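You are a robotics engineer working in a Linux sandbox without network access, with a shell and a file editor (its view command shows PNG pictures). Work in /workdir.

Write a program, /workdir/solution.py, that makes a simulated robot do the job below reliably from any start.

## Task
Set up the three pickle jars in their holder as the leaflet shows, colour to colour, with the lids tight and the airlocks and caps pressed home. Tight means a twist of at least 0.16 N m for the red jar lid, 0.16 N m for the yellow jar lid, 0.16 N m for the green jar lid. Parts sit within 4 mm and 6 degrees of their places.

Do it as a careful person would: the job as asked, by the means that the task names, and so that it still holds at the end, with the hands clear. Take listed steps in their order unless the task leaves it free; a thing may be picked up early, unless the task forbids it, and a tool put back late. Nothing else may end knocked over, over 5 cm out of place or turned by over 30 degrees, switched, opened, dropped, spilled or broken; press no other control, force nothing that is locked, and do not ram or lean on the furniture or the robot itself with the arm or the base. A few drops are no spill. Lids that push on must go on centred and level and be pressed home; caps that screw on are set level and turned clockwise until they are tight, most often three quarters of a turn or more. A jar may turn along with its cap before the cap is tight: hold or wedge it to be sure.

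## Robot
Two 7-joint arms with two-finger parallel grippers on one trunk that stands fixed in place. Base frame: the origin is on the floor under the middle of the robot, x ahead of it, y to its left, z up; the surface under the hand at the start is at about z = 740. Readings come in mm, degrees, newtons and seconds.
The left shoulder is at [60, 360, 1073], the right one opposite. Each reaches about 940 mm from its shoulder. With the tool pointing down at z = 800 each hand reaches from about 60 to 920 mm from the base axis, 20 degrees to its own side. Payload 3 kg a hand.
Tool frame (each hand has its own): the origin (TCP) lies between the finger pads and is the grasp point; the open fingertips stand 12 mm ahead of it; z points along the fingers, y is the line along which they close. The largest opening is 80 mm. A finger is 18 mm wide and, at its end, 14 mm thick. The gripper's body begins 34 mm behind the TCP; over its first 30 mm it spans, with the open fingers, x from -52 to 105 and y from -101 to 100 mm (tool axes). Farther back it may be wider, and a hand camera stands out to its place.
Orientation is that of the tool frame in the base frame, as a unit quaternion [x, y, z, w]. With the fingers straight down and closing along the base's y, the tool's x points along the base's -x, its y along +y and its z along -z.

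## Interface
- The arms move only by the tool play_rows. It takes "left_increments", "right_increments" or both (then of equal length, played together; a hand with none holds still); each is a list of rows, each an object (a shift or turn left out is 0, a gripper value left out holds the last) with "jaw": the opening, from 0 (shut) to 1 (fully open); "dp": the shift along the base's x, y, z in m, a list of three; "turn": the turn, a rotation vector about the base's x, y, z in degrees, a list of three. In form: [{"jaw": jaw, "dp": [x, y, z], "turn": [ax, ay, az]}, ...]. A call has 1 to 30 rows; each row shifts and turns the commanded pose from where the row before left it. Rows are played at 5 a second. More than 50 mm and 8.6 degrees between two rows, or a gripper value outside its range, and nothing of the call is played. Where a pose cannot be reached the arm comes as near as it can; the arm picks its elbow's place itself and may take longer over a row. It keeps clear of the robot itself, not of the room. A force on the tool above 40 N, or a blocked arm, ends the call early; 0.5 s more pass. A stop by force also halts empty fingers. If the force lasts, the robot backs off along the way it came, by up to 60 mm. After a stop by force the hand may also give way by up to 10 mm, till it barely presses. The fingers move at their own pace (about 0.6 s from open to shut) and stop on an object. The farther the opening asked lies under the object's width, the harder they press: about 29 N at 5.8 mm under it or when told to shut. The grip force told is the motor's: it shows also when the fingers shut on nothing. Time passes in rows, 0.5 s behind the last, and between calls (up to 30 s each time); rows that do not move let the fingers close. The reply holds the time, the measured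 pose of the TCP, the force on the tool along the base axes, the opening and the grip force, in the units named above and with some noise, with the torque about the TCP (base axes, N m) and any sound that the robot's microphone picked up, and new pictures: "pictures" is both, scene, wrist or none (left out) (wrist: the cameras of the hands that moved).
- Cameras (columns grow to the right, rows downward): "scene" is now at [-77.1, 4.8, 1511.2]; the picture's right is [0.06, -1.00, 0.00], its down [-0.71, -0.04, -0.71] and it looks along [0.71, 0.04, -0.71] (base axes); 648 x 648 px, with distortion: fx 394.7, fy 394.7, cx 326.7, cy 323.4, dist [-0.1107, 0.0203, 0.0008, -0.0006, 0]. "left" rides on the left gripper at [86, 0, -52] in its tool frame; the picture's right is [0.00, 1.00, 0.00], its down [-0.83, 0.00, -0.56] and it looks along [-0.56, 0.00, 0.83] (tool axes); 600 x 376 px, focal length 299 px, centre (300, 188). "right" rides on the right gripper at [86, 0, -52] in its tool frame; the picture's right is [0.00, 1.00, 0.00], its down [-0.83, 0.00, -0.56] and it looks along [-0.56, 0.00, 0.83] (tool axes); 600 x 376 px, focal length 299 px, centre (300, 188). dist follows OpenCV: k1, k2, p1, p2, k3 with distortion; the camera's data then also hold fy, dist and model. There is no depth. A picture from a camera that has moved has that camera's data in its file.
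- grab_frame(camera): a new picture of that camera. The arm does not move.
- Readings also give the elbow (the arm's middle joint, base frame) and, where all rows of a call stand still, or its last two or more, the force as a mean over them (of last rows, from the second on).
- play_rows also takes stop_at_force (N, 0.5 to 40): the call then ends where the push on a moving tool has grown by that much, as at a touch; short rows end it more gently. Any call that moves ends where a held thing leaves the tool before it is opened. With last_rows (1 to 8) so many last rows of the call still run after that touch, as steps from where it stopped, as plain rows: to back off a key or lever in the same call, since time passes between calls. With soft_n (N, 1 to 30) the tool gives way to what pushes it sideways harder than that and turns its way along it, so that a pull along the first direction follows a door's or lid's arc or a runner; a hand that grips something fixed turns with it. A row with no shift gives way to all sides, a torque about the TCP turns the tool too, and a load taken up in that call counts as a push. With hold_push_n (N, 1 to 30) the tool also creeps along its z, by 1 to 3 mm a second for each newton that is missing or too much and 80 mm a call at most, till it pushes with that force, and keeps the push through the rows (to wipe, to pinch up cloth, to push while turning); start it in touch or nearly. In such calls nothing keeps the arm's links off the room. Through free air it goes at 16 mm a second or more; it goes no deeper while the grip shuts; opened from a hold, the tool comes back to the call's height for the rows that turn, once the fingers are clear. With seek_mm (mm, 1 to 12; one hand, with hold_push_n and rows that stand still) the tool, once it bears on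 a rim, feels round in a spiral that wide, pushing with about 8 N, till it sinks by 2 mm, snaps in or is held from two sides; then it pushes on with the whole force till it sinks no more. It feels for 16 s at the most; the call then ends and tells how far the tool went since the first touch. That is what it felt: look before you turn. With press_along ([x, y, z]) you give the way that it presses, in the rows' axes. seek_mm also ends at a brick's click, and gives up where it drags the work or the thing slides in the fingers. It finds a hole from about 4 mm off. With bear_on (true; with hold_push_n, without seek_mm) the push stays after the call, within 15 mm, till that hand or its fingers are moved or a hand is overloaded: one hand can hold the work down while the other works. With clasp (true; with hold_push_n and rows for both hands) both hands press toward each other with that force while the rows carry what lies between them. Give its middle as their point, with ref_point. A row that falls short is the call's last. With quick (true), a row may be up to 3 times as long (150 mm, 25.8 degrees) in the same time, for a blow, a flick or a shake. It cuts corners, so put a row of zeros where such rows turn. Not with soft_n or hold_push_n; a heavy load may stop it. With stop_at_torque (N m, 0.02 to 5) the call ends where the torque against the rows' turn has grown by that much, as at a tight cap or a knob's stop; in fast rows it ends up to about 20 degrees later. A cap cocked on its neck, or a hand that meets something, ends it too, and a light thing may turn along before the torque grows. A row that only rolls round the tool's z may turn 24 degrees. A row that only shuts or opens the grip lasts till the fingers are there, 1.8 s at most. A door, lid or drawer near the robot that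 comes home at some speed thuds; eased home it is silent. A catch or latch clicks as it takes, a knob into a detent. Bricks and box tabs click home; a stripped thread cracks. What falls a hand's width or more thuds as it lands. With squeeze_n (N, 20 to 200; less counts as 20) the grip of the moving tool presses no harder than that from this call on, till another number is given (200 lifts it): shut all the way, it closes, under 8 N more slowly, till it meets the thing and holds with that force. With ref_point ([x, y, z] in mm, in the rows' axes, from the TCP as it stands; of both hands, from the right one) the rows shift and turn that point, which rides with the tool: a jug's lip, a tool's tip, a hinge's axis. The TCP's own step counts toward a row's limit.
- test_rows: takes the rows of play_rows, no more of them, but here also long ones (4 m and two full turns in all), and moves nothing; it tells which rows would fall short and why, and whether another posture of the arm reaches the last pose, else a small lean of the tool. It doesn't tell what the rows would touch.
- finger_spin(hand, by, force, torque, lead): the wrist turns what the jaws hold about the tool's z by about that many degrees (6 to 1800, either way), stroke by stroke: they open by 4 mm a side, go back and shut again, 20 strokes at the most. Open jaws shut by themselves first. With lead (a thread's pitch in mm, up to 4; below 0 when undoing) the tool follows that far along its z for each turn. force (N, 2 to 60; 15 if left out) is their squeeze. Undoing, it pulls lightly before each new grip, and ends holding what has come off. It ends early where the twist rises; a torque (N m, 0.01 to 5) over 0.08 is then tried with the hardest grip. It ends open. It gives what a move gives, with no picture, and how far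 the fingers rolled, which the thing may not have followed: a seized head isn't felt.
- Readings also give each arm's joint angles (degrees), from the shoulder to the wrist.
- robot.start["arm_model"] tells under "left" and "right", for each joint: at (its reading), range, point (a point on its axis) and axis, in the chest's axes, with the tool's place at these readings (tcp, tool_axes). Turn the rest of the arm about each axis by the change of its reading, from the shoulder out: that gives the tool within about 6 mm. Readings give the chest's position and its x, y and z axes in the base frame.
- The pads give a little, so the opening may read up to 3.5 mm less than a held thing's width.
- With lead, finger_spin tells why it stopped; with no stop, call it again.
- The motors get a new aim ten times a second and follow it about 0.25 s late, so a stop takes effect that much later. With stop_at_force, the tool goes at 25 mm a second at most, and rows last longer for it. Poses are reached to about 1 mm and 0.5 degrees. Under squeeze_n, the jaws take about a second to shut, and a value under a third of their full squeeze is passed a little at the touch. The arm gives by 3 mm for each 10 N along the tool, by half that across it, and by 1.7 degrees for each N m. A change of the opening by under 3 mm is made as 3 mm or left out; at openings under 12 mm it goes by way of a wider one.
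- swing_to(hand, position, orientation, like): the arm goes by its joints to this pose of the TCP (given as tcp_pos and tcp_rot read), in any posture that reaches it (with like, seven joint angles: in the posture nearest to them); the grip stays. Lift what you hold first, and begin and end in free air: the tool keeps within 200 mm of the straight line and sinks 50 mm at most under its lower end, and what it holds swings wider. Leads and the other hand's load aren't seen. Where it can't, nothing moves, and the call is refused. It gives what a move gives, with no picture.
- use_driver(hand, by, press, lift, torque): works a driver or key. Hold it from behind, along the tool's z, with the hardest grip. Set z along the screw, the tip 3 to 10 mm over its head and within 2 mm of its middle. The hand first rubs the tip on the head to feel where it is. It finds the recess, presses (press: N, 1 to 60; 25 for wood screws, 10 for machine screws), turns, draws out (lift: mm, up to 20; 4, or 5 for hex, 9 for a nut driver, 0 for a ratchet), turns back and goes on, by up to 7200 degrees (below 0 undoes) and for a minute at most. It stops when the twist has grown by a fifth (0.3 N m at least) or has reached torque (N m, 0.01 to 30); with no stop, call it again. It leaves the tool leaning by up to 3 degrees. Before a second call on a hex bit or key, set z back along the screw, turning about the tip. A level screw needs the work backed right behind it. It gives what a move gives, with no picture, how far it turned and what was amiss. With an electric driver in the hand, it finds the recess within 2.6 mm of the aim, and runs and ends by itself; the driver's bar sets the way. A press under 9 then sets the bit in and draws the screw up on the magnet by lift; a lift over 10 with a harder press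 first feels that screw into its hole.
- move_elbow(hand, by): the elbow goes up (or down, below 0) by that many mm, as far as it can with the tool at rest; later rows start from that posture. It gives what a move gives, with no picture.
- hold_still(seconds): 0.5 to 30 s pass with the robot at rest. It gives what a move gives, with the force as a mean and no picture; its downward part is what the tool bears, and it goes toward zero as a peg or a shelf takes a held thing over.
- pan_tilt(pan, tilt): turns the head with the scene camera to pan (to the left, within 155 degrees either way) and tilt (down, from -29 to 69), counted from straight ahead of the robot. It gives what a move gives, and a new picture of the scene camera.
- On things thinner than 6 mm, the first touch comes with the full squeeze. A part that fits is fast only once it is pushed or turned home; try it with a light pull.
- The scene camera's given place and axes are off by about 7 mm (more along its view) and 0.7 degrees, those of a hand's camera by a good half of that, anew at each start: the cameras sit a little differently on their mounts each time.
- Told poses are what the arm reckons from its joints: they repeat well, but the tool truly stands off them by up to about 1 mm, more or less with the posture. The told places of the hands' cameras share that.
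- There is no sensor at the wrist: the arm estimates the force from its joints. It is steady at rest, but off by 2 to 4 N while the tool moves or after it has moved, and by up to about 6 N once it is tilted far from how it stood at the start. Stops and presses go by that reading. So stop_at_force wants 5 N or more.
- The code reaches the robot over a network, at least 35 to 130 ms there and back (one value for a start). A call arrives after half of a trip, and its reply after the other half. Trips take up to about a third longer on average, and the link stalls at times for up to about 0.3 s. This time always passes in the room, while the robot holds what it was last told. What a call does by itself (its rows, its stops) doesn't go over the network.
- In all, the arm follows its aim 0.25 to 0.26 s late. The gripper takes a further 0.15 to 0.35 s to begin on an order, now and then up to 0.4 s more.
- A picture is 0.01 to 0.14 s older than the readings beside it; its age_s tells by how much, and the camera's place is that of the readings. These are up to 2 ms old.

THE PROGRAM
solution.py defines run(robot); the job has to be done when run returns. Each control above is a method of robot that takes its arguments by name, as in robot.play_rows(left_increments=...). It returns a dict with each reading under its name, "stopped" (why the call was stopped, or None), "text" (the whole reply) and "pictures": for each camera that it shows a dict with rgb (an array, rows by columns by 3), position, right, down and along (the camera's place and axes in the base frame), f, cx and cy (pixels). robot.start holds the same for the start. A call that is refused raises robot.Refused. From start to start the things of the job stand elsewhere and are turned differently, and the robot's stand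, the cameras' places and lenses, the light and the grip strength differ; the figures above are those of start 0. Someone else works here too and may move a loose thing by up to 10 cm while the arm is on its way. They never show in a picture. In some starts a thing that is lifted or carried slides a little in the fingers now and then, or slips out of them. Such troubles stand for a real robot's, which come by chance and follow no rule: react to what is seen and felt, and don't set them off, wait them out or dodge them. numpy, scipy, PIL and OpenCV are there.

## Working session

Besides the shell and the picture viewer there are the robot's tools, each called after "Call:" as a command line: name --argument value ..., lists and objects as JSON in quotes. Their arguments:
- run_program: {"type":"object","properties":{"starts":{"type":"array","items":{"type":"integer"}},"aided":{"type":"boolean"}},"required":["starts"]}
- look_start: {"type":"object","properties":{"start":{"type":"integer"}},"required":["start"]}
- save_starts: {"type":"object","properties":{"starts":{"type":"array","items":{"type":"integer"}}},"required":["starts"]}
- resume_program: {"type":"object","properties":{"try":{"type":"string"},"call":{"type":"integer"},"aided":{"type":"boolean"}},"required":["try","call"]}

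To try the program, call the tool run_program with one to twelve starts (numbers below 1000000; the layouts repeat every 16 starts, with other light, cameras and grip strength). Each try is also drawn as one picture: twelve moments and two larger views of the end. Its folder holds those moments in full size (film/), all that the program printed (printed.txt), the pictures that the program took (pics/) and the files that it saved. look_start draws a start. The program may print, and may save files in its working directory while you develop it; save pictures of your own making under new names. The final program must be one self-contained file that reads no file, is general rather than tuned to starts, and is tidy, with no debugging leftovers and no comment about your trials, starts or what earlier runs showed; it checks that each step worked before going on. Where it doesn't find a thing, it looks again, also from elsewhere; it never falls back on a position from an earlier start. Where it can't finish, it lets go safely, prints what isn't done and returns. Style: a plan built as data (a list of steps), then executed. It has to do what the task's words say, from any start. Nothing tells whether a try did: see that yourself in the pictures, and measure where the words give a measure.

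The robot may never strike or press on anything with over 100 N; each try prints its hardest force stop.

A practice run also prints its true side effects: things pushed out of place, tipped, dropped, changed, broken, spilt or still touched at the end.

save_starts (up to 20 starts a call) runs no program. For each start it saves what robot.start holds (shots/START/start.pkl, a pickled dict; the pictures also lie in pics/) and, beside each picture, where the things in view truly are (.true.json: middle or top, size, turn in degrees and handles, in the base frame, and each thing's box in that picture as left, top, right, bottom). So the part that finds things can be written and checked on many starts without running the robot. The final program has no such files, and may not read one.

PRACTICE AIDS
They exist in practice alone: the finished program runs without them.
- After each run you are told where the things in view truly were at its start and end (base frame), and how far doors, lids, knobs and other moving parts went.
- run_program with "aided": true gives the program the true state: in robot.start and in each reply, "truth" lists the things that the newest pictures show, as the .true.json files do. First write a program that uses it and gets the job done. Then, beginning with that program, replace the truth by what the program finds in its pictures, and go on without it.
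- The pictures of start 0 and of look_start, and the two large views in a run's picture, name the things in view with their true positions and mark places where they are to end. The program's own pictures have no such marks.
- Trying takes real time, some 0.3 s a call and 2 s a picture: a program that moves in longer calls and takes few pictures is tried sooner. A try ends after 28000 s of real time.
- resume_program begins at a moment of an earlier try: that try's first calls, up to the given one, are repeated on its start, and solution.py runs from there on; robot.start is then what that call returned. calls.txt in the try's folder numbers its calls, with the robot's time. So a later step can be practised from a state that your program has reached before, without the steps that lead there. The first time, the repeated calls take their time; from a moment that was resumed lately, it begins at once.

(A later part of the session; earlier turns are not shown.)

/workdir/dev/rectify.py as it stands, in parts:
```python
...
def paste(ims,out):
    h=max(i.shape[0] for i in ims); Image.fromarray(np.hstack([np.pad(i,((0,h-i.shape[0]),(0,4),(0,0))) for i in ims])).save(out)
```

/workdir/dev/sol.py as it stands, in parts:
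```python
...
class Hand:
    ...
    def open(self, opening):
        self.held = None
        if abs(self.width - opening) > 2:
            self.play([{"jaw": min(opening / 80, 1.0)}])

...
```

Call:
run_program --starts '[2008,2009,2010,2011,2012,2013,2014,2015,2016,2020]'

```text
start 2008: the program ran to its end; ended at 933 s after 504 calls; force stops 0; side effects: none; picture: runs/037_start2008/film.png
truly, at the start (base frame, mm): oak jar holder middle [713.0, 135.0, 757.0], turned -89.0 degrees; red label jar middle [710.0, 411.0, 799.0], turned 72.0 degrees; glass weight middle [480.0, 450.0, 753.0], turned -133.0 degrees; yellow label jar middle [521.0, 212.0, 799.0], turned -84.0 degrees; glass weight middle [841.0, 214.0, 753.0], turned -115.0 degrees; green label jar middle [831.0, 437.0, 799.0], turned 156.0 degrees; glass weight middle [509.0, 332.0, 753.0], turned 81.0 degrees; red jar lid middle [740.0, -389.0, 750.0], turned -11.0 degrees; red airlock middle [515.0, -147.0, 756.0], turned -40.0 degrees; red airlock cap middle [634.0, -62.0, 746.0], turned 153.0 degrees; yellow jar lid middle [550.0, 81.0, 750.0], turned 73.0 degrees; yellow airlock middle [744.0, -185.0, 756.0], turned -150.0 degrees; yellow airlock cap middle [564.0, -240.0, 746.0], turned -179.0 degrees; green jar lid middle [517.0, -51.0, 750.0], turned 8.0 degrees; green airlock middle [861.0, 70.0, 756.0], turned -38.0 degrees; green airlock cap middle [609.0, 212.0, 746.0], turned -175.0 degrees
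truly, at the end (base frame, mm): oak jar holder middle [713.0, 135.0, 757.0], turned -89.0 degrees; red label jar middle [711.0, 230.0, 808.0], turned 91.0 degrees; glass weight middle [714.0, 39.0, 846.0], turned -163.0 degrees; yellow label jar middle [713.0, 135.0, 808.0], turned -88.0 degrees; glass weight middle [714.0, 134.0, 846.0], turned -115.0 degrees; green label jar middle [715.0, 39.0, 808.0], turned 91.0 degrees; glass weight middle [711.0, 231.0, 846.0], turned 82.0 degrees; red jar lid middle [711.0, 230.0, 865.0], turned -56.0 degrees; red airlock middle [711.0, 230.0, 908.0], turned -179.0 degrees; red airlock cap middle [711.0, 230.0, 950.0], turned 143.0 degrees; yellow jar lid middle [713.0, 135.0, 865.0], turned 0.0 degrees; yellow airlock middle [713.0, 135.0, 908.0], turned -178.0 degrees; yellow airlock cap middle [713.0, 135.0, 950.0], turned -163.0 degrees; green jar lid middle [715.0, 39.0, 865.0], turned -78.0 degrees; green airlock middle [715.0, 39.0, 908.0], turned -101.0 degrees; green airlock cap middle [715.0, 39.0, 950.0], turned -174.0 degrees
fetch forward what the jars would hem in: the green airlock slipped out of the fingers
All three jars are set up.

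start 2009: the program ran to its end; ended at 974 s after 564 calls; force stops 0; side effects: none; picture: runs/037_start2009/film.png
truly, at the start (base frame, mm): oak jar holder middle [714.0, 95.0, 757.0], turned -91.0 degrees; red label jar middle [687.0, 486.0, 799.0], turned 131.0 degrees; glass weight middle [483.0, 87.0, 753.0], turned 52.0 degrees; yellow label jar middle [962.0, 382.0, 799.0], turned -74.0 degrees; glass weight middle [570.0, 411.0, 753.0], turned -169.0 degrees; green label jar middle [405.0, 187.0, 799.0], turned -156.0 degrees; glass weight middle [586.0, 317.0, 753.0], turned -76.0 degrees; red jar lid middle [875.0, -153.0, 750.0], turned 76.0 degrees; red airlock middle [825.0, 80.0, 756.0], turned 126.0 degrees; red airlock cap middle [508.0, 167.0, 746.0], turned -89.0 degrees; yellow jar lid middle [688.0, -114.0, 750.0], turned 89.0 degrees; yellow airlock middle [470.0, -228.0, 756.0], turned 91.0 degrees; yellow airlock cap middle [581.0, -212.0, 746.0], turned 22.0 degrees; green jar lid middle [575.0, -103.0, 750.0], turned -165.0 degrees; green airlock middle [732.0, -294.0, 756.0], turned -85.0 degrees; green airlock cap middle [627.0, -329.0, 746.0], turned -7.0 degrees
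truly, at the end (base frame, mm): oak jar holder middle [714.0, 95.0, 757.0], turned -93.0 degrees; red label jar middle [719.0, 190.0, 808.0], turned 89.0 degrees; yellow label jar middle [714.0, 94.0, 808.0], turned 177.0 degrees; glass weight middle [710.0, 0.0, 846.0], turned 157.0 degrees; green label jar middle [710.0, 0.0, 808.0], turned 176.0 degrees; glass weight middle [714.0, 94.0, 846.0], turned -88.0 degrees; red jar lid middle [719.0, 190.0, 865.0], turned 1.0 degrees; red airlock middle [719.0, 190.0, 908.0], turned 143.0 degrees; red airlock cap middle [719.0, 190.0, 950.0], turned -77.0 degrees; yellow jar lid middle [714.0, 94.0, 865.0], turned -18.0 degrees; yellow airlock middle [713.0, 94.0, 908.0], turned -168.0 degrees; yellow airlock cap middle [714.0, 94.0, 950.0], turned 34.0 degrees; green jar lid middle [710.0, 0.0, 865.0], turned 102.0 degrees; green airlock middle [710.0, 0.0, 908.0], turned -167.0 degrees; green airlock cap middle [710.0, 0.0, 950.0], turned 20.0 degrees
All three jars are set up.

start 2010: the program ran to its end; ended at 1026 s after 564 calls; force stops 0; side effects: none; picture: runs/037_start2010/film.png
truly, at the start (base frame, mm): oak jar holder middle [622.0, -10.0, 757.0], turned -91.0 degrees; red label jar middle [508.0, 159.0, 799.0], turned -106.0 degrees; glass weight middle [489.0, 333.0, 753.0], turned -119.0 degrees; yellow label jar middle [649.0, 457.0, 799.0], turned -92.0 degrees; glass weight middle [438.0, 38.0, 753.0], turned 136.0 degrees; green label jar middle [635.0, 270.0, 799.0], turned -34.0 degrees; glass weight middle [730.0, 255.0, 753.0], turned 128.0 degrees; red jar lid middle [518.0, -440.0, 750.0], turned 113.0 degrees; red airlock middle [734.0, -154.0, 756.0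], turned -40.0 degrees; red airlock cap middle [576.0, -261.0, 746.0], turned 149.0 degrees; yellow jar lid middle [735.0, 62.0, 750.0], turned -165.0 degrees; yellow airlock middle [505.0, -131.0, 756.0], turned -21.0 degrees; yellow airlock cap middle [658.0, -349.0, 746.0], turned 97.0 degrees; green jar lid middle [482.0, -230.0, 750.0], turned 149.0 degrees; green airlock middle [504.0, -59.0, 756.0], turned 105.0 degrees; green airlock cap middle [915.0, -393.0, 746.0], turned 121.0 degrees
truly, at the end (base frame, mm): oak jar holder middle [622.0, -10.0, 757.0], turned -91.0 degrees; red label jar middle [624.0, 85.0, 808.0], turned -90.0 degrees; glass weight middle [620.0, -105.0, 846.0], turned -156.0 degrees; yellow label jar middle [621.0, -10.0, 808.0], turned -90.0 degrees; glass weight middle [622.0, -11.0, 846.0], turned 118.0 degrees; green label jar middle [620.0, -106.0, 808.0], turned -91.0 degrees; glass weight middle [623.0, 85.0, 846.0], turned 98.0 degrees; red jar lid middle [624.0, 85.0, 865.0], turned 68.0 degrees; red airlock middle [624.0, 85.0, 908.0], turned 29.0 degrees; red airlock cap middle [624.0, 85.0, 950.0], turned -152.0 degrees; yellow jar lid middle [621.0, -10.0, 865.0], turned 119.0 degrees; yellow airlock middle [622.0, -11.0, 908.0], turned -52.0 degrees; yellow airlock cap middle [621.0, -10.0, 950.0], turned 126.0 degrees; green jar lid middle [620.0, -106.0, 865.0], turned 57.0 degrees; green airlock middle [620.0, -106.0, 908.0], turned -31.0 degrees; green airlock cap middle [620.0, -106.0, 950.0], turned 135.0 degrees
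All three jars are set up.

start 2011: the program ran to its end; ended at 1040 s after 576 calls; force stops 0; side effects: none; picture: runs/037_start2011/film.png
truly, at the start (base frame, mm): oak jar holder middle [761.0, 14.0, 757.0], turned -91.0 degrees; red label jar middle [731.0, 431.0, 799.0], turned 58.0 degrees; glass weight middle [801.0, 225.0, 753.0], turned 145.0 degrees; yellow label jar middle [603.0, 98.0, 799.0], turned 81.0 degrees; glass weight middle [943.0, 352.0, 753.0], turned -165.0 degrees; green label jar middle [715.0, 214.0, 799.0], turned 103.0 degrees; glass weight middle [696.0, 337.0, 753.0], turned 61.0 degrees; red jar lid middle [581.0, -255.0, 750.0], turned 0.0 degrees; red airlock middle [864.0, -81.0, 756.0], turned 73.0 degrees; red airlock cap middle [521.0, -156.0, 746.0], turned 70.0 degrees; yellow jar lid middle [690.0, -388.0, 750.0], turned -1.0 degrees; yellow airlock middle [641.0, -145.0, 756.0], turned 50.0 degrees; yellow airlock cap middle [546.0, -21.0, 746.0], turned 61.0 degrees; green jar lid middle [721.0, -287.0, 750.0], turned -157.0 degrees; green airlock middle [817.0, -451.0, 756.0], turned -39.0 degrees; green airlock cap middle [558.0, -345.0, 746.0], turned -161.0 degrees
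truly, at the end (base frame, mm): oak jar holder middle [761.0, 14.0, 757.0], turned -91.0 degrees; red label jar middle [763.0, 109.0, 808.0], turned 0.0 degrees; glass weight middle [761.0, 13.0, 846.0], turned 104.0 degrees; yellow label jar middle [761.0, 14.0, 808.0], turned 90.0 degrees; glass weight middle [764.0, 108.0, 846.0], turned 136.0 degrees; green label jar middle [759.0, -81.0, 808.0], turned 89.0 degrees; glass weight middle [759.0, -81.0, 846.0], turned 48.0 degrees; red jar lid middle [763.0, 109.0, 865.0], turned -61.0 degrees; red airlock middle [763.0, 109.0, 908.0], turned -160.0 degrees; red airlock cap middle [763.0, 109.0, 950.0], turned 113.0 degrees; yellow jar lid middle [761.0, 14.0, 865.0], turned -60.0 degrees; yellow airlock middle [761.0, 14.0, 908.0], turned 135.0 degrees; yellow airlock cap middle [761.0, 14.0, 950.0], turned 75.0 degrees; green jar lid middle [759.0, -81.0, 865.0], turned 127.0 degrees; green airlock middle [759.0, -81.0, 908.0], turned -122.0 degrees; green airlock cap middle [759.0, -81.0, 950.0], turned -147.0 degrees
All three jars are set up.

start 2012: the program ran to its end; ended at 1054 s after 581 calls; force stops 0; side effects: none; picture: runs/037_start2012/film.png
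truly, at the start (base frame, mm): oak jar holder middle [649.0, -8.0, 757.0], turned -88.0 degrees; red label jar middle [478.0, 106.0, 799.0], turned 139.0 degrees; glass weight middle [745.0, 445.0, 753.0], turned -5.0 degrees; yellow label jar middle [536.0, 396.0, 799.0], turned -48.0 degrees; glass weight middle [597.0, 283.0, 753.0], turned -58.0 degrees; green label jar middle [774.0, 310.0, 799.0], turned -141.0 degrees; glass weight middle [360.0, 110.0, 753.0], turned -101.0 degrees; red jar lid middle [578.0, -426.0, 750.0], turned 25.0 degrees; red airlock middle [815.0, -265.0, 756.0], turned -93.0 degrees; red airlock cap middle [761.0, 131.0, 746.0], turned -110.0 degrees; yellow jar lid middle [493.0, -308.0, 750.0], turned 180.0 degrees; yellow airlock middle [844.0, -406.0, 756.0], turned -65.0 degrees; yellow airlock cap middle [758.0, -457.0, 746.0], turned 6.0 degrees; green jar lid middle [647.0, -262.0, 750.0], turned 30.0 degrees; green airlock middle [764.0, -96.0, 756.0], turned 89.0 degrees; green airlock cap middle [505.0, 12.0, 746.0], turned 96.0 degrees
truly, at the end (base frame, mm): oak jar holder middle [649.0, -8.0, 757.0], turned -88.0 degrees; red label jar middle [646.0, 86.0, 808.0], turned 92.0 degrees; glass weight middle [652.0, -104.0, 846.0], turned -47.0 degrees; yellow label jar middle [649.0, -9.0, 808.0], turned -87.0 degrees; green label jar middle [653.0, -104.0, 808.0], turned -178.0 degrees; glass weight middle [646.0, 85.0, 846.0], turned -147.0 degrees; red jar lid middle [646.0, 86.0, 865.0], turned -18.0 degrees; red airlock middle [646.0, 86.0, 908.0], turned 121.0 degrees; red airlock cap middle [646.0, 86.0, 950.0], turned -64.0 degrees; yellow jar lid middle [649.0, -9.0, 865.0], turned 123.0 degrees; yellow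 airlock middle [649.0, -9.0, 908.0], turned -43.0 degrees; yellow airlock cap middle [649.0, -9.0, 950.0], turned 38.0 degrees; green jar lid middle [653.0, -104.0, 865.0], turned -41.0 degrees; green airlock middle [653.0, -104.0, 908.0], turned -133.0 degrees; green airlock cap middle [653.0, -104.0, 950.0], turned 98.0 degrees
All three jars are set up.

start 2013: the program ran to its end; ended at 928 s after 529 calls; force stops 0; side effects: none; picture: runs/037_start2013/film.png
truly, at the start (base frame, mm): oak jar holder middle [632.0, -14.0, 757.0], turned -92.0 degrees; red label jar middle [686.0, 198.0, 799.0], turned 13.0 degrees; glass weight middle [690.0, 378.0, 753.0], turned -20.0 degrees; yellow label jar middle [481.0, 266.0, 799.0], turned -98.0 degrees; glass weight middle [549.0, 373.0, 753.0], turned -60.0 degrees; green label jar middle [752.0, 107.0, 799.0], turned 166.0 degrees; glass weight middle [424.0, 16.0, 753.0], turned -71.0 degrees; red jar lid middle [643.0, -487.0, 750.0], turned 84.0 degrees; red airlock middle [779.0, -147.0, 756.0], turned 105.0 degrees; red airlock cap middle [535.0, -153.0, 746.0], turned 74.0 degrees; yellow jar lid middle [518.0, -63.0, 750.0], turned 11.0 degrees; yellow airlock middle [398.0, -282.0, 756.0], turned 161.0 degrees; yellow airlock cap middle [653.0, -282.0, 746.0], turned 2.0 degrees; green jar lid middle [826.0, -298.0, 750.0], turned 104.0 degrees; green airlock middle [767.0, -39.0, 756.0], turned 65.0 degrees; green airlock cap middle [557.0, -217.0, 746.0], turned -96.0 degrees
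truly, at the end (base frame, mm): oak jar holder middle [632.0, -14.0, 757.0], turned -92.0 degrees; red label jar middle [636.0, 82.0, 808.0], turned -1.0 degrees; glass weight middle [635.0, 81.0, 846.0], turned -69.0 degrees; yellow label jar middle [632.0, -14.0, 808.0], turned -91.0 degrees; glass weight middle [628.0, -109.0, 846.0], turned -98.0 degrees; green label jar middle [629.0, -109.0, 808.0], turned 177.0 degrees; glass weight middle [632.0, -13.0, 846.0], turned -61.0 degrees; red jar lid middle [636.0, 81.0, 865.0], turned 37.0 degrees; red airlock middle [636.0, 82.0, 908.0], turned 148.0 degrees; red airlock cap middle [636.0, 81.0, 950.0], turned 86.0 degrees; yellow jar lid middle [632.0, -14.0, 865.0], turned -35.0 degrees; yellow airlock middle [632.0, -14.0, 908.0], turned -47.0 degrees; yellow airlock cap middle [632.0, -14.0, 950.0], turned 30.0 degrees; green jar lid middle [629.0, -109.0, 865.0], turned 41.0 degrees; green airlock middle [629.0, -109.0, 908.0], turned -27.0 degrees; green airlock cap middle [629.0, -109.0, 950.0], turned -129.0 degrees
All three jars are set up.

start 2014: the program ran to its end; ended at 866 s after 517 calls; force stops 0; side effects: none; picture: runs/037_start2014/film.png
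truly, at the start (base frame, mm): oak jar holder middle [660.0, 172.0, 757.0], turned -97.0 degrees; red label jar middle [779.0, 406.0, 799.0], turned 57.0 degrees; glass weight middle [481.0, 217.0, 753.0], turned 156.0 degrees; yellow label jar middle [528.0, 102.0, 799.0], turned 119.0 degrees; glass weight middle [577.0, 537.0, 753.0], turned -103.0 degrees; green label jar middle [737.0, 543.0, 799.0], turned 165.0 degrees; glass weight middle [804.0, 292.0, 753.0], turned -32.0 degrees; red jar lid middle [905.0, -267.0, 750.0], turned -165.0 degrees; red airlock middle [472.0, -13.0, 756.0], turned 48.0 degrees; red airlock cap middle [701.0, -52.0, 746.0], turned -27.0 degrees; yellow jar lid middle [692.0, -135.0, 750.0], turned 59.0 degrees; yellow airlock middle [688.0, -302.0, 756.0], turned 51.0 degrees; yellow airlock cap middle [571.0, -59.0, 746.0], turned -5.0 degrees; green jar lid middle [793.0, 164.0, 750.0], turned 125.0 degrees; green airlock middle [799.0, 23.0, 756.0], turned 119.0 degrees; green airlock cap middle [445.0, -228.0, 746.0], turned -68.0 degrees
truly, at the end (base frame, mm): oak jar holder middle [660.0, 172.0, 757.0], turned -97.0 degrees; red label jar middle [672.0, 266.0, 808.0], turned 83.0 degrees; glass weight middle [671.0, 266.0, 846.0], turned 168.0 degrees; yellow label jar middle [660.0, 171.0, 808.0], turned 174.0 degrees; glass weight middle [647.0, 77.0, 846.0], turned -137.0 degrees; green label jar middle [648.0, 77.0, 808.0], turned 84.0 degrees; glass weight middle [659.0, 171.0, 846.0], turned -2.0 degrees; red jar lid middle [672.0, 266.0, 865.0], turned 143.0 degrees; red airlock middle [672.0, 266.0, 908.0], turned 142.0 degrees; red airlock cap middle [672.0, 266.0, 950.0], turned 101.0 degrees; yellow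 jar lid middle [660.0, 171.0, 865.0], turned -38.0 degrees; yellow airlock middle [660.0, 171.0, 908.0], turned -127.0 degrees; yellow airlock cap middle [660.0, 171.0, 950.0], turned 64.0 degrees; green jar lid middle [648.0, 77.0, 865.0], turned 44.0 degrees; green airlock middle [648.0, 77.0, 908.0], turned -35.0 degrees; green airlock cap middle [648.0, 77.0, 950.0], turned -62.0 degrees
All three jars are set up.

start 2015: the program ran to its end; ended at 986 s after 561 calls; force stops 0; side effects: none; picture: runs/037_start2015/film.png
truly, at the start (base frame, mm): oak jar holder middle [635.0, 173.0, 757.0], turned 179.0 degrees; red label jar middle [853.0, 326.0, 799.0], turned 66.0 degrees; glass weight middle [573.0, 545.0, 753.0], turned 44.0 degrees; yellow label jar middle [472.0, 368.0, 799.0], turned 101.0 degrees; glass weight middle [728.0, 395.0, 753.0], turned -61.0 degrees; green label jar middle [639.0, 412.0, 799.0], turned -118.0 degrees; glass weight middle [608.0, 309.0, 753.0], turned -110.0 degrees; red jar lid middle [505.0, -29.0, 750.0], turned -46.0 degrees; red airlock middle [855.0, 141.0, 756.0], turned 2.0 degrees; red airlock cap middle [848.0, 69.0, 746.0], turned -102.0 degrees; yellow jar lid middle [736.0, -148.0, 750.0], turned -169.0 degrees; yellow airlock middle [729.0, 9.0, 756.0], turned -30.0 degrees; yellow airlock cap middle [611.0, -126.0, 746.0], turned -36.0 degrees; green jar lid middle [728.0, -253.0, 750.0], turned -18.0 degrees; green airlock middle [644.0, 16.0, 756.0], turned 86.0 degrees; green airlock cap middle [756.0, -341.0, 746.0], turned -63.0 degrees
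truly, at the end (base frame, mm): oak jar holder middle [636.0, 173.0, 757.0], turned 179.0 degrees; red label jar middle [731.0, 171.0, 808.0], turned 89.0 degrees; glass weight middle [541.0, 176.0, 846.0], turned 14.0 degrees; yellow label jar middle [636.0, 173.0, 808.0], turned 89.0 degrees; glass weight middle [730.0, 171.0, 846.0], turned -76.0 degrees; green label jar middle [540.0, 175.0, 808.0], turned 180.0 degrees; glass weight middle [636.0, 173.0, 846.0], turned -124.0 degrees; red jar lid middle [731.0, 171.0, 865.0], turned -108.0 degrees; red airlock middle [731.0, 171.0, 908.0], turned 100.0 degrees; red airlock cap middle [731.0, 171.0, 950.0], turned -59.0 degrees; yellow jar lid middle [636.0, 173.0, 865.0], turned 175.0 degrees; yellow airlock middle [636.0, 173.0, 908.0], turned -91.0 degrees; yellow airlock cap middle [636.0, 173.0, 950.0], turned -9.0 degrees; green jar lid middle [540.0, 175.0, 865.0], turned -63.0 degrees; green airlock middle [540.0, 175.0, 908.0], turned -93.0 degrees; green airlock cap middle [540.0, 175.0, 950.0], turned -4.0 degrees
press the yellow airlock into its lid: the yellow airlock does not show in the fingers as it should
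All three jars are set up.

start 2016: the program ran to its end; ended at 1169 s after 669 calls; force stops 0; side effects: none; picture: runs/037_start2016/film.png
truly, at the start (base frame, mm): oak jar holder middle [564.0, -9.0, 757.0], turned -170.0 degrees; red label jar middle [814.0, 361.0, 799.0], turned 54.0 degrees; glass weight middle [557.0, 517.0, 753.0], turned 91.0 degrees; yellow label jar middle [742.0, 121.0, 799.0], turned 92.0 degrees; glass weight middle [714.0, 252.0, 753.0], turned -163.0 degrees; green label jar middle [696.0, 344.0, 799.0], turned -75.0 degrees; glass weight middle [549.0, 225.0, 753.0], turned 53.0 degrees; red jar lid middle [694.0, -164.0, 750.0], turned 144.0 degrees; red airlock middle [561.0, -368.0, 756.0], turned -78.0 degrees; red airlock cap middle [443.0, -212.0, 746.0], turned -82.0 degrees; yellow jar lid middle [542.0, -145.0, 750.0], turned 28.0 degrees; yellow airlock middle [899.0, -361.0, 756.0], turned -48.0 degrees; yellow airlock cap middle [805.0, -38.0, 746.0], turned 82.0 degrees; green jar lid middle [601.0, -298.0, 750.0], turned 46.0 degrees; green airlock middle [716.0, -424.0, 756.0], turned 118.0 degrees; green airlock cap middle [777.0, 37.0, 746.0], turned 180.0 degrees
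truly, at the end (base frame, mm): oak jar holder middle [564.0, -9.0, 757.0], turned -170.0 degrees; red label jar middle [657.0, 7.0, 808.0], turned 12.0 degrees; yellow label jar middle [563.0, -9.0, 808.0], turned 101.0 degrees; glass weight middle [657.0, 7.0, 846.0], turned -150.0 degrees; green label jar middle [470.0, -26.0, 808.0], turned -79.0 degrees; red jar lid middle [657.0, 7.0, 865.0], turned 97.0 degrees; red airlock middle [657.0, 7.0, 908.0], turned -145.0 degrees; red airlock cap middle [657.0, 7.0, 950.0], turned -72.0 degrees; yellow jar lid middle [563.0, -9.0, 865.0], turned -35.0 degrees; yellow airlock middle [564.0, -9.0, 908.0], turned 53.0 degrees; yellow airlock cap middle [563.0, -9.0, 950.0], turned -32.0 degrees; green jar lid middle [470.0, -26.0, 865.0], turned -17.0 degrees; green airlock middle [470.0, -26.0, 908.0], turned -65.0 degrees; green airlock cap middle [470.0, -26.0, 950.0], turned 100.0 degrees
stand the green jar in its pocket: the green jar slipped out of the fingers
press the green airlock into its lid: the green airlock slipped out of the fingers
press the yellow cap onto its airlock: the yellow cap slipped out of the fingers
All three jars are set up.

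start 2020: the program ran to its end; ended at 1218 s after 689 calls; force stops 0; side effects: none; picture: runs/037_start2020/film.png
truly, at the start (base frame, mm): oak jar holder middle [640.0, 120.0, 757.0], turned -90.0 degrees; red label jar middle [487.0, 358.0, 799.0], turned -94.0 degrees; glass weight middle [534.0, 49.0, 753.0], turned 65.0 degrees; glass weight middle [593.0, 338.0, 753.0], turned -160.0 degrees; green label jar middle [686.0, 358.0, 799.0], turned -9.0 degrees; glass weight middle [776.0, 79.0, 753.0], turned 3.0 degrees; red jar lid middle [579.0, -212.0, 750.0], turned -12.0 degrees; red airlock middle [780.0, -8.0, 756.0], turned -126.0 degrees; red airlock cap middle [532.0, -88.0, 746.0], turned -106.0 degrees; yellow jar lid middle [469.0, 184.0, 750.0], turned -40.0 degrees; yellow airlock middle [719.0, -13.0, 756.0], turned 55.0 degrees; yellow airlock cap middle [921.0, -183.0, 746.0], turned 111.0 degrees; green jar lid middle [408.0, -115.0, 750.0], turned 113.0 degrees; green airlock middle [719.0, -348.0, 756.0], turned -68.0 degrees; green airlock cap middle [641.0, -410.0, 746.0], turned 0.0 degrees; airlock rack middle [740.0, -180.0, 749.0], turned -90.0 degrees
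truly, at the end (base frame, mm): oak jar holder middle [637.0, 122.0, 757.0], turned -91.0 degrees; red label jar middle [639.0, 217.0, 808.0], turned -91.0 degrees; glass weight middle [639.0, 216.0, 846.0], turned 122.0 degrees; yellow label jar middle [637.0, 123.0, 808.0], turned 89.0 degrees; glass weight middle [636.0, 27.0, 846.0], turned -130.0 degrees; green label jar middle [636.0, 27.0, 808.0], turned -1.0 degrees; glass weight middle [637.0, 122.0, 846.0], turned 150.0 degrees; red jar lid middle [639.0, 217.0, 865.0], turned -28.0 degrees; red airlock middle [639.0, 217.0, 908.0], turned 5.0 degrees; red airlock cap middle [639.0, 217.0, 950.0], turned -92.0 degrees; yellow jar lid middle [637.0, 123.0, 865.0], turned -131.0 degrees; yellow airlock middle [637.0, 123.0, 908.0], turned -166.0 degrees; yellow airlock cap middle [637.0, 123.0, 950.0], turned 158.0 degrees; green jar lid middle [636.0, 27.0, 865.0], turned 22.0 degrees; green airlock middle [636.0, 27.0, 908.0], turned -46.0 degrees; green airlock cap middle [636.0, 27.0, 950.0], turned 29.0 degrees
put a weight into the red jar: the red weight slipped out of the fingers
All three jars are set up.
```

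```bash
cd /workdir && md5sum solution.py && wc -l solution.py && ls runs | tail -20 && ls runs/037_start2016 runs/037_start2016/film && cat runs/037_start2016/printed.txt && ls runs/037_start2016/pics | wc -l
```

```text
e36477d7741d009c0d2032f191cfc816  solution.py
2359 solution.py
034_start154
035_start154
036_start2000
036_start2001
036_start2002
036_start2003
036_start2004
036_start2005
036_start2006
036_start2007
037_start2008
037_start2009
037_start2010
037_start2011
037_start2012
037_start2013
037_start2014
037_start2015
037_start2016
037_start2020
runs/037_start2016:
calls.txt
film
film.png
pics
printed.txt
solution.py

runs/037_start2016/film:
00_0s.png
01_36s.png
02_78s.png
03_108s.png
04_176s.png
05_252s.png
06_353s.png
07_483s.png
08_739s.png
09_871s.png
10_1023s.png
11_1169s.png
stand the green jar in its pocket: the green jar slipped out of the fingers
press the green airlock into its lid: the green airlock slipped out of the fingers
press the yellow cap onto its airlock: the yellow cap slipped out of the fingers
All three jars are set up.
228
```

View /workdir/runs/037_start2016/film.png

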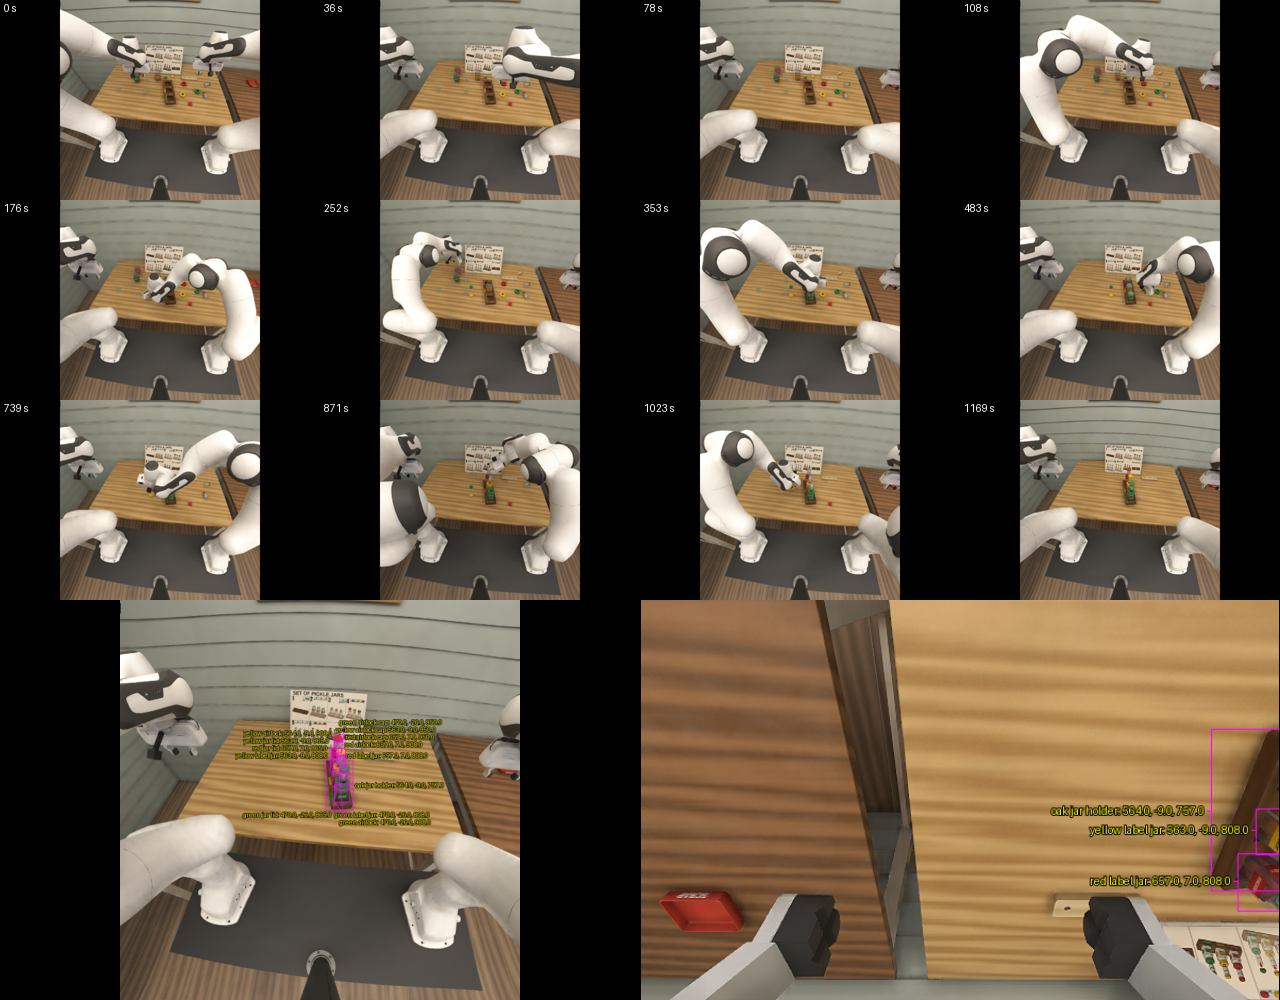

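```bash
cd /workdir && for s in 2009 2012 2016; do echo == $s; grep -n -i "finger_spin\|stop_at_torque" runs/037_start$s/calls.txt | head -3 | cut -c1-200; ls runs/037_start$s/pics | grep png | tr '\n' ' '; echo; done; head -30 runs/037_start2016/calls.txt | cut -c1-160
```

```text
== 2009
309:309 478.1 s finger_spin
347:347 574.0 s finger_spin
378:378 653.1 s finger_spin
000_left.png 000_right.png 000_scene.png 011_left.png 015_left.png 021_left.png 027_left.png 036_right.png 041_right.png 046_right.png 051_right.png 056_right.png 062_right.png 068_right.png 072_right.png 079_right.png 083_right.png 093_left.png 099_left.png 103_left.png 108_left.png 114_left.png 119_left.png 125_left.png 134_left.png 143_left.png 150_left.png 161_left.png 166_left.png 178_right.png 187_right.png 192_right.png 201_left.png 210_left.png 212_left.png 217_left.png 226_right.png 236_right.png 242_right.png 251_left.png 262_left.png 264_left.png 270_left.png 274_left.png 283_left.png 289_left.png 293_left.png 303_left.png 305_left.png 310_left.png 320_right.png 329_right.png 335_right.png 345_left.png 351_left.png 359_right.png 369_right.png 371_right.png 376_right.png 386_left.png 392_left.png 400_right.png 409_right.png 415_right.png 419_right.png 425_right.png 430_right.png 440_right.png 446_right.png 457_left.png 467_left.png 469_left.png 475_left.png 485_right.png 495_right.png 497_right.png 504_right.png 510_right.png 522_right.png 528_right.png 540_left.png 549_left.png 551_left.png 557_left.png 566_right.png 575_right.png 577_right.png 583_right.png 588_right.png 601_left.png 605_left.png 611_left.png 
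== 2012
318:318 522.8 s finger_spin
345:345 597.9 s finger_spin
372:372 670.7 s finger_spin
000_left.png 000_right.png 000_scene.png 011_left.png 015_left.png 020_left.png 026_left.png 035_right.png 039_right.png 044_right.png 048_right.png 053_right.png 060_right.png 067_right.png 072_right.png 078_right.png 083_right.png 094_left.png 100_left.png 104_left.png 109_left.png 116_left.png 121_left.png 127_left.png 139_left.png 144_left.png 155_right.png 164_right.png 170_right.png 175_right.png 180_right.png 185_right.png 195_left.png 204_left.png 209_left.png 219_right.png 228_right.png 234_right.png 243_left.png 252_left.png 258_left.png 263_left.png 273_left.png 278_left.png 289_right.png 299_right.png 304_right.png 313_left.png 322_left.png 327_left.png 337_right.png 347_right.png 352_right.png 356_right.png 361_right.png 366_right.png 375_right.png 381_right.png 385_right.png 391_right.png 395_right.png 404_right.png 409_right.png 413_right.png 420_right.png 425_right.png 433_right.png 439_right.png 444_right.png 455_right.png 457_right.png 463_right.png 468_right.png 478_right.png 483_right.png 494_left.png 503_left.png 509_left.png 519_right.png 528_right.png 534_right.png 540_right.png 550_right.png 556_right.png 566_left.png 577_left.png 583_left.png 587_left.png 596_left.png 602_left.png 607_left.png 620_right.png 625_right.png 629_right.png 
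== 2016
344:344 538.7 s finger_spin
371:371 619.1 s finger_spin
398:398 700.8 s finger_spin
000_left.png 000_right.png 000_scene.png 010_left.png 015_left.png 019_left.png 024_left.png 032_right.png 035_right.png 039_right.png 043_right.png 048_right.png 053_right.png 060_right.png 065_right.png 071_right.png 076_right.png 087_left.png 093_left.png 097_left.png 102_left.png 109_left.png 114_left.png 127_right.png 137_right.png 143_right.png 153_left.png 164_left.png 169_left.png 177_left.png 186_left.png 191_left.png 195_left.png 204_left.png 210_left.png 214_left.png 225_left.png 230_left.png 235_left.png 240_left.png 247_left.png 253_left.png 263_left.png 268_left.png 274_left.png 280_left.png 285_left.png 292_left.png 298_left.png 308_left.png 313_left.png 318_left.png 327_left.png 332_left.png 337_left.png 346_left.png 352_left.png 361_right.png 371_right.png 373_right.png 378_right.png 382_right.png 388_right.png 392_right.png 401_right.png 406_right.png 411_right.png 417_right.png 421_right.png 430_right.png 435_right.png 439_right.png 446_right.png 451_right.png 462_right.png 467_right.png 477_left.png 487_left.png 489_left.png 495_left.png 504_right.png 513_right.png 515_right.png 521_right.png 528_right.png 540_right.png 545_right.png 549_right.png 555_right.png 560_right.png 566_right.png 575_right.png 577_right.png 583_right.png 593_left.png 604_left.png 608_left.png 612_left.png 619_left.png 625_left.png 630_left.png 639_left.png 641_left.png 647_left.png 659_right.png 668_right.png 670_right.png 676_right.png 685_left.png 694_left.png 701_left.png 710_right.png 714_right.png 718_right.png 
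1 1.2 s play_rows
2 2.2 s play_rows
3 2.3 s test_rows
4 5.1 s play_rows
5 6.6 s play_rows
6 6.8 s test_rows
7 8.5 s play_rows
8 9.3 s play_rows
9 9.4 s grab_frame
10 9.5 s test_rows
11 11.3 s play_rows
12 12.1 s play_rows
13 12.2 s grab_frame
14 12.3 s test_rows
15 14.1 s play_rows
16 15.1 s play_rows
17 15.2 s grab_frame
18 15.3 s test_rows
19 17.8 s play_rows
20 19.4 s play_rows
21 19.5 s grab_frame
22 19.7 s test_rows
23 22.4 s play_rows
24 23.7 s move_elbow
25 24.5 s play_rows
26 24.6 s test_rows
27 25.8 s play_rows
28 25.9 s grab_frame
29 26.0 s test_rows
30 27.8 s play_rows
```

```bash
cd /workdir && mkdir -p /tmp/chk && python3 - <<'E'
from PIL import Image, ImageDraw
sets={'2009':['192_right','217_left','242_right','270_left','274_left','293_left'],
      '2012':['234_right','258_left','263_left','278_left','289_right','304_right'],
      '2016':['268_left','285_left','292_left','313_left','318_left','332_left']}
for s,names in sets.items():
    im=Image.new('RGB',(1800,752))
    for i,n in enumerate(names):
        p=Image.open(f'runs/037_start{s}/pics/{n}.png').convert('RGB')
        ImageDraw.Draw(p).text((5,5),n,fill=(255,0,0))
        im.paste(p,((i%3)*600,(i//3)*376))
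    im.save(f'/tmp/chk/w{s}.png')
E
```

```text
(no output)
```

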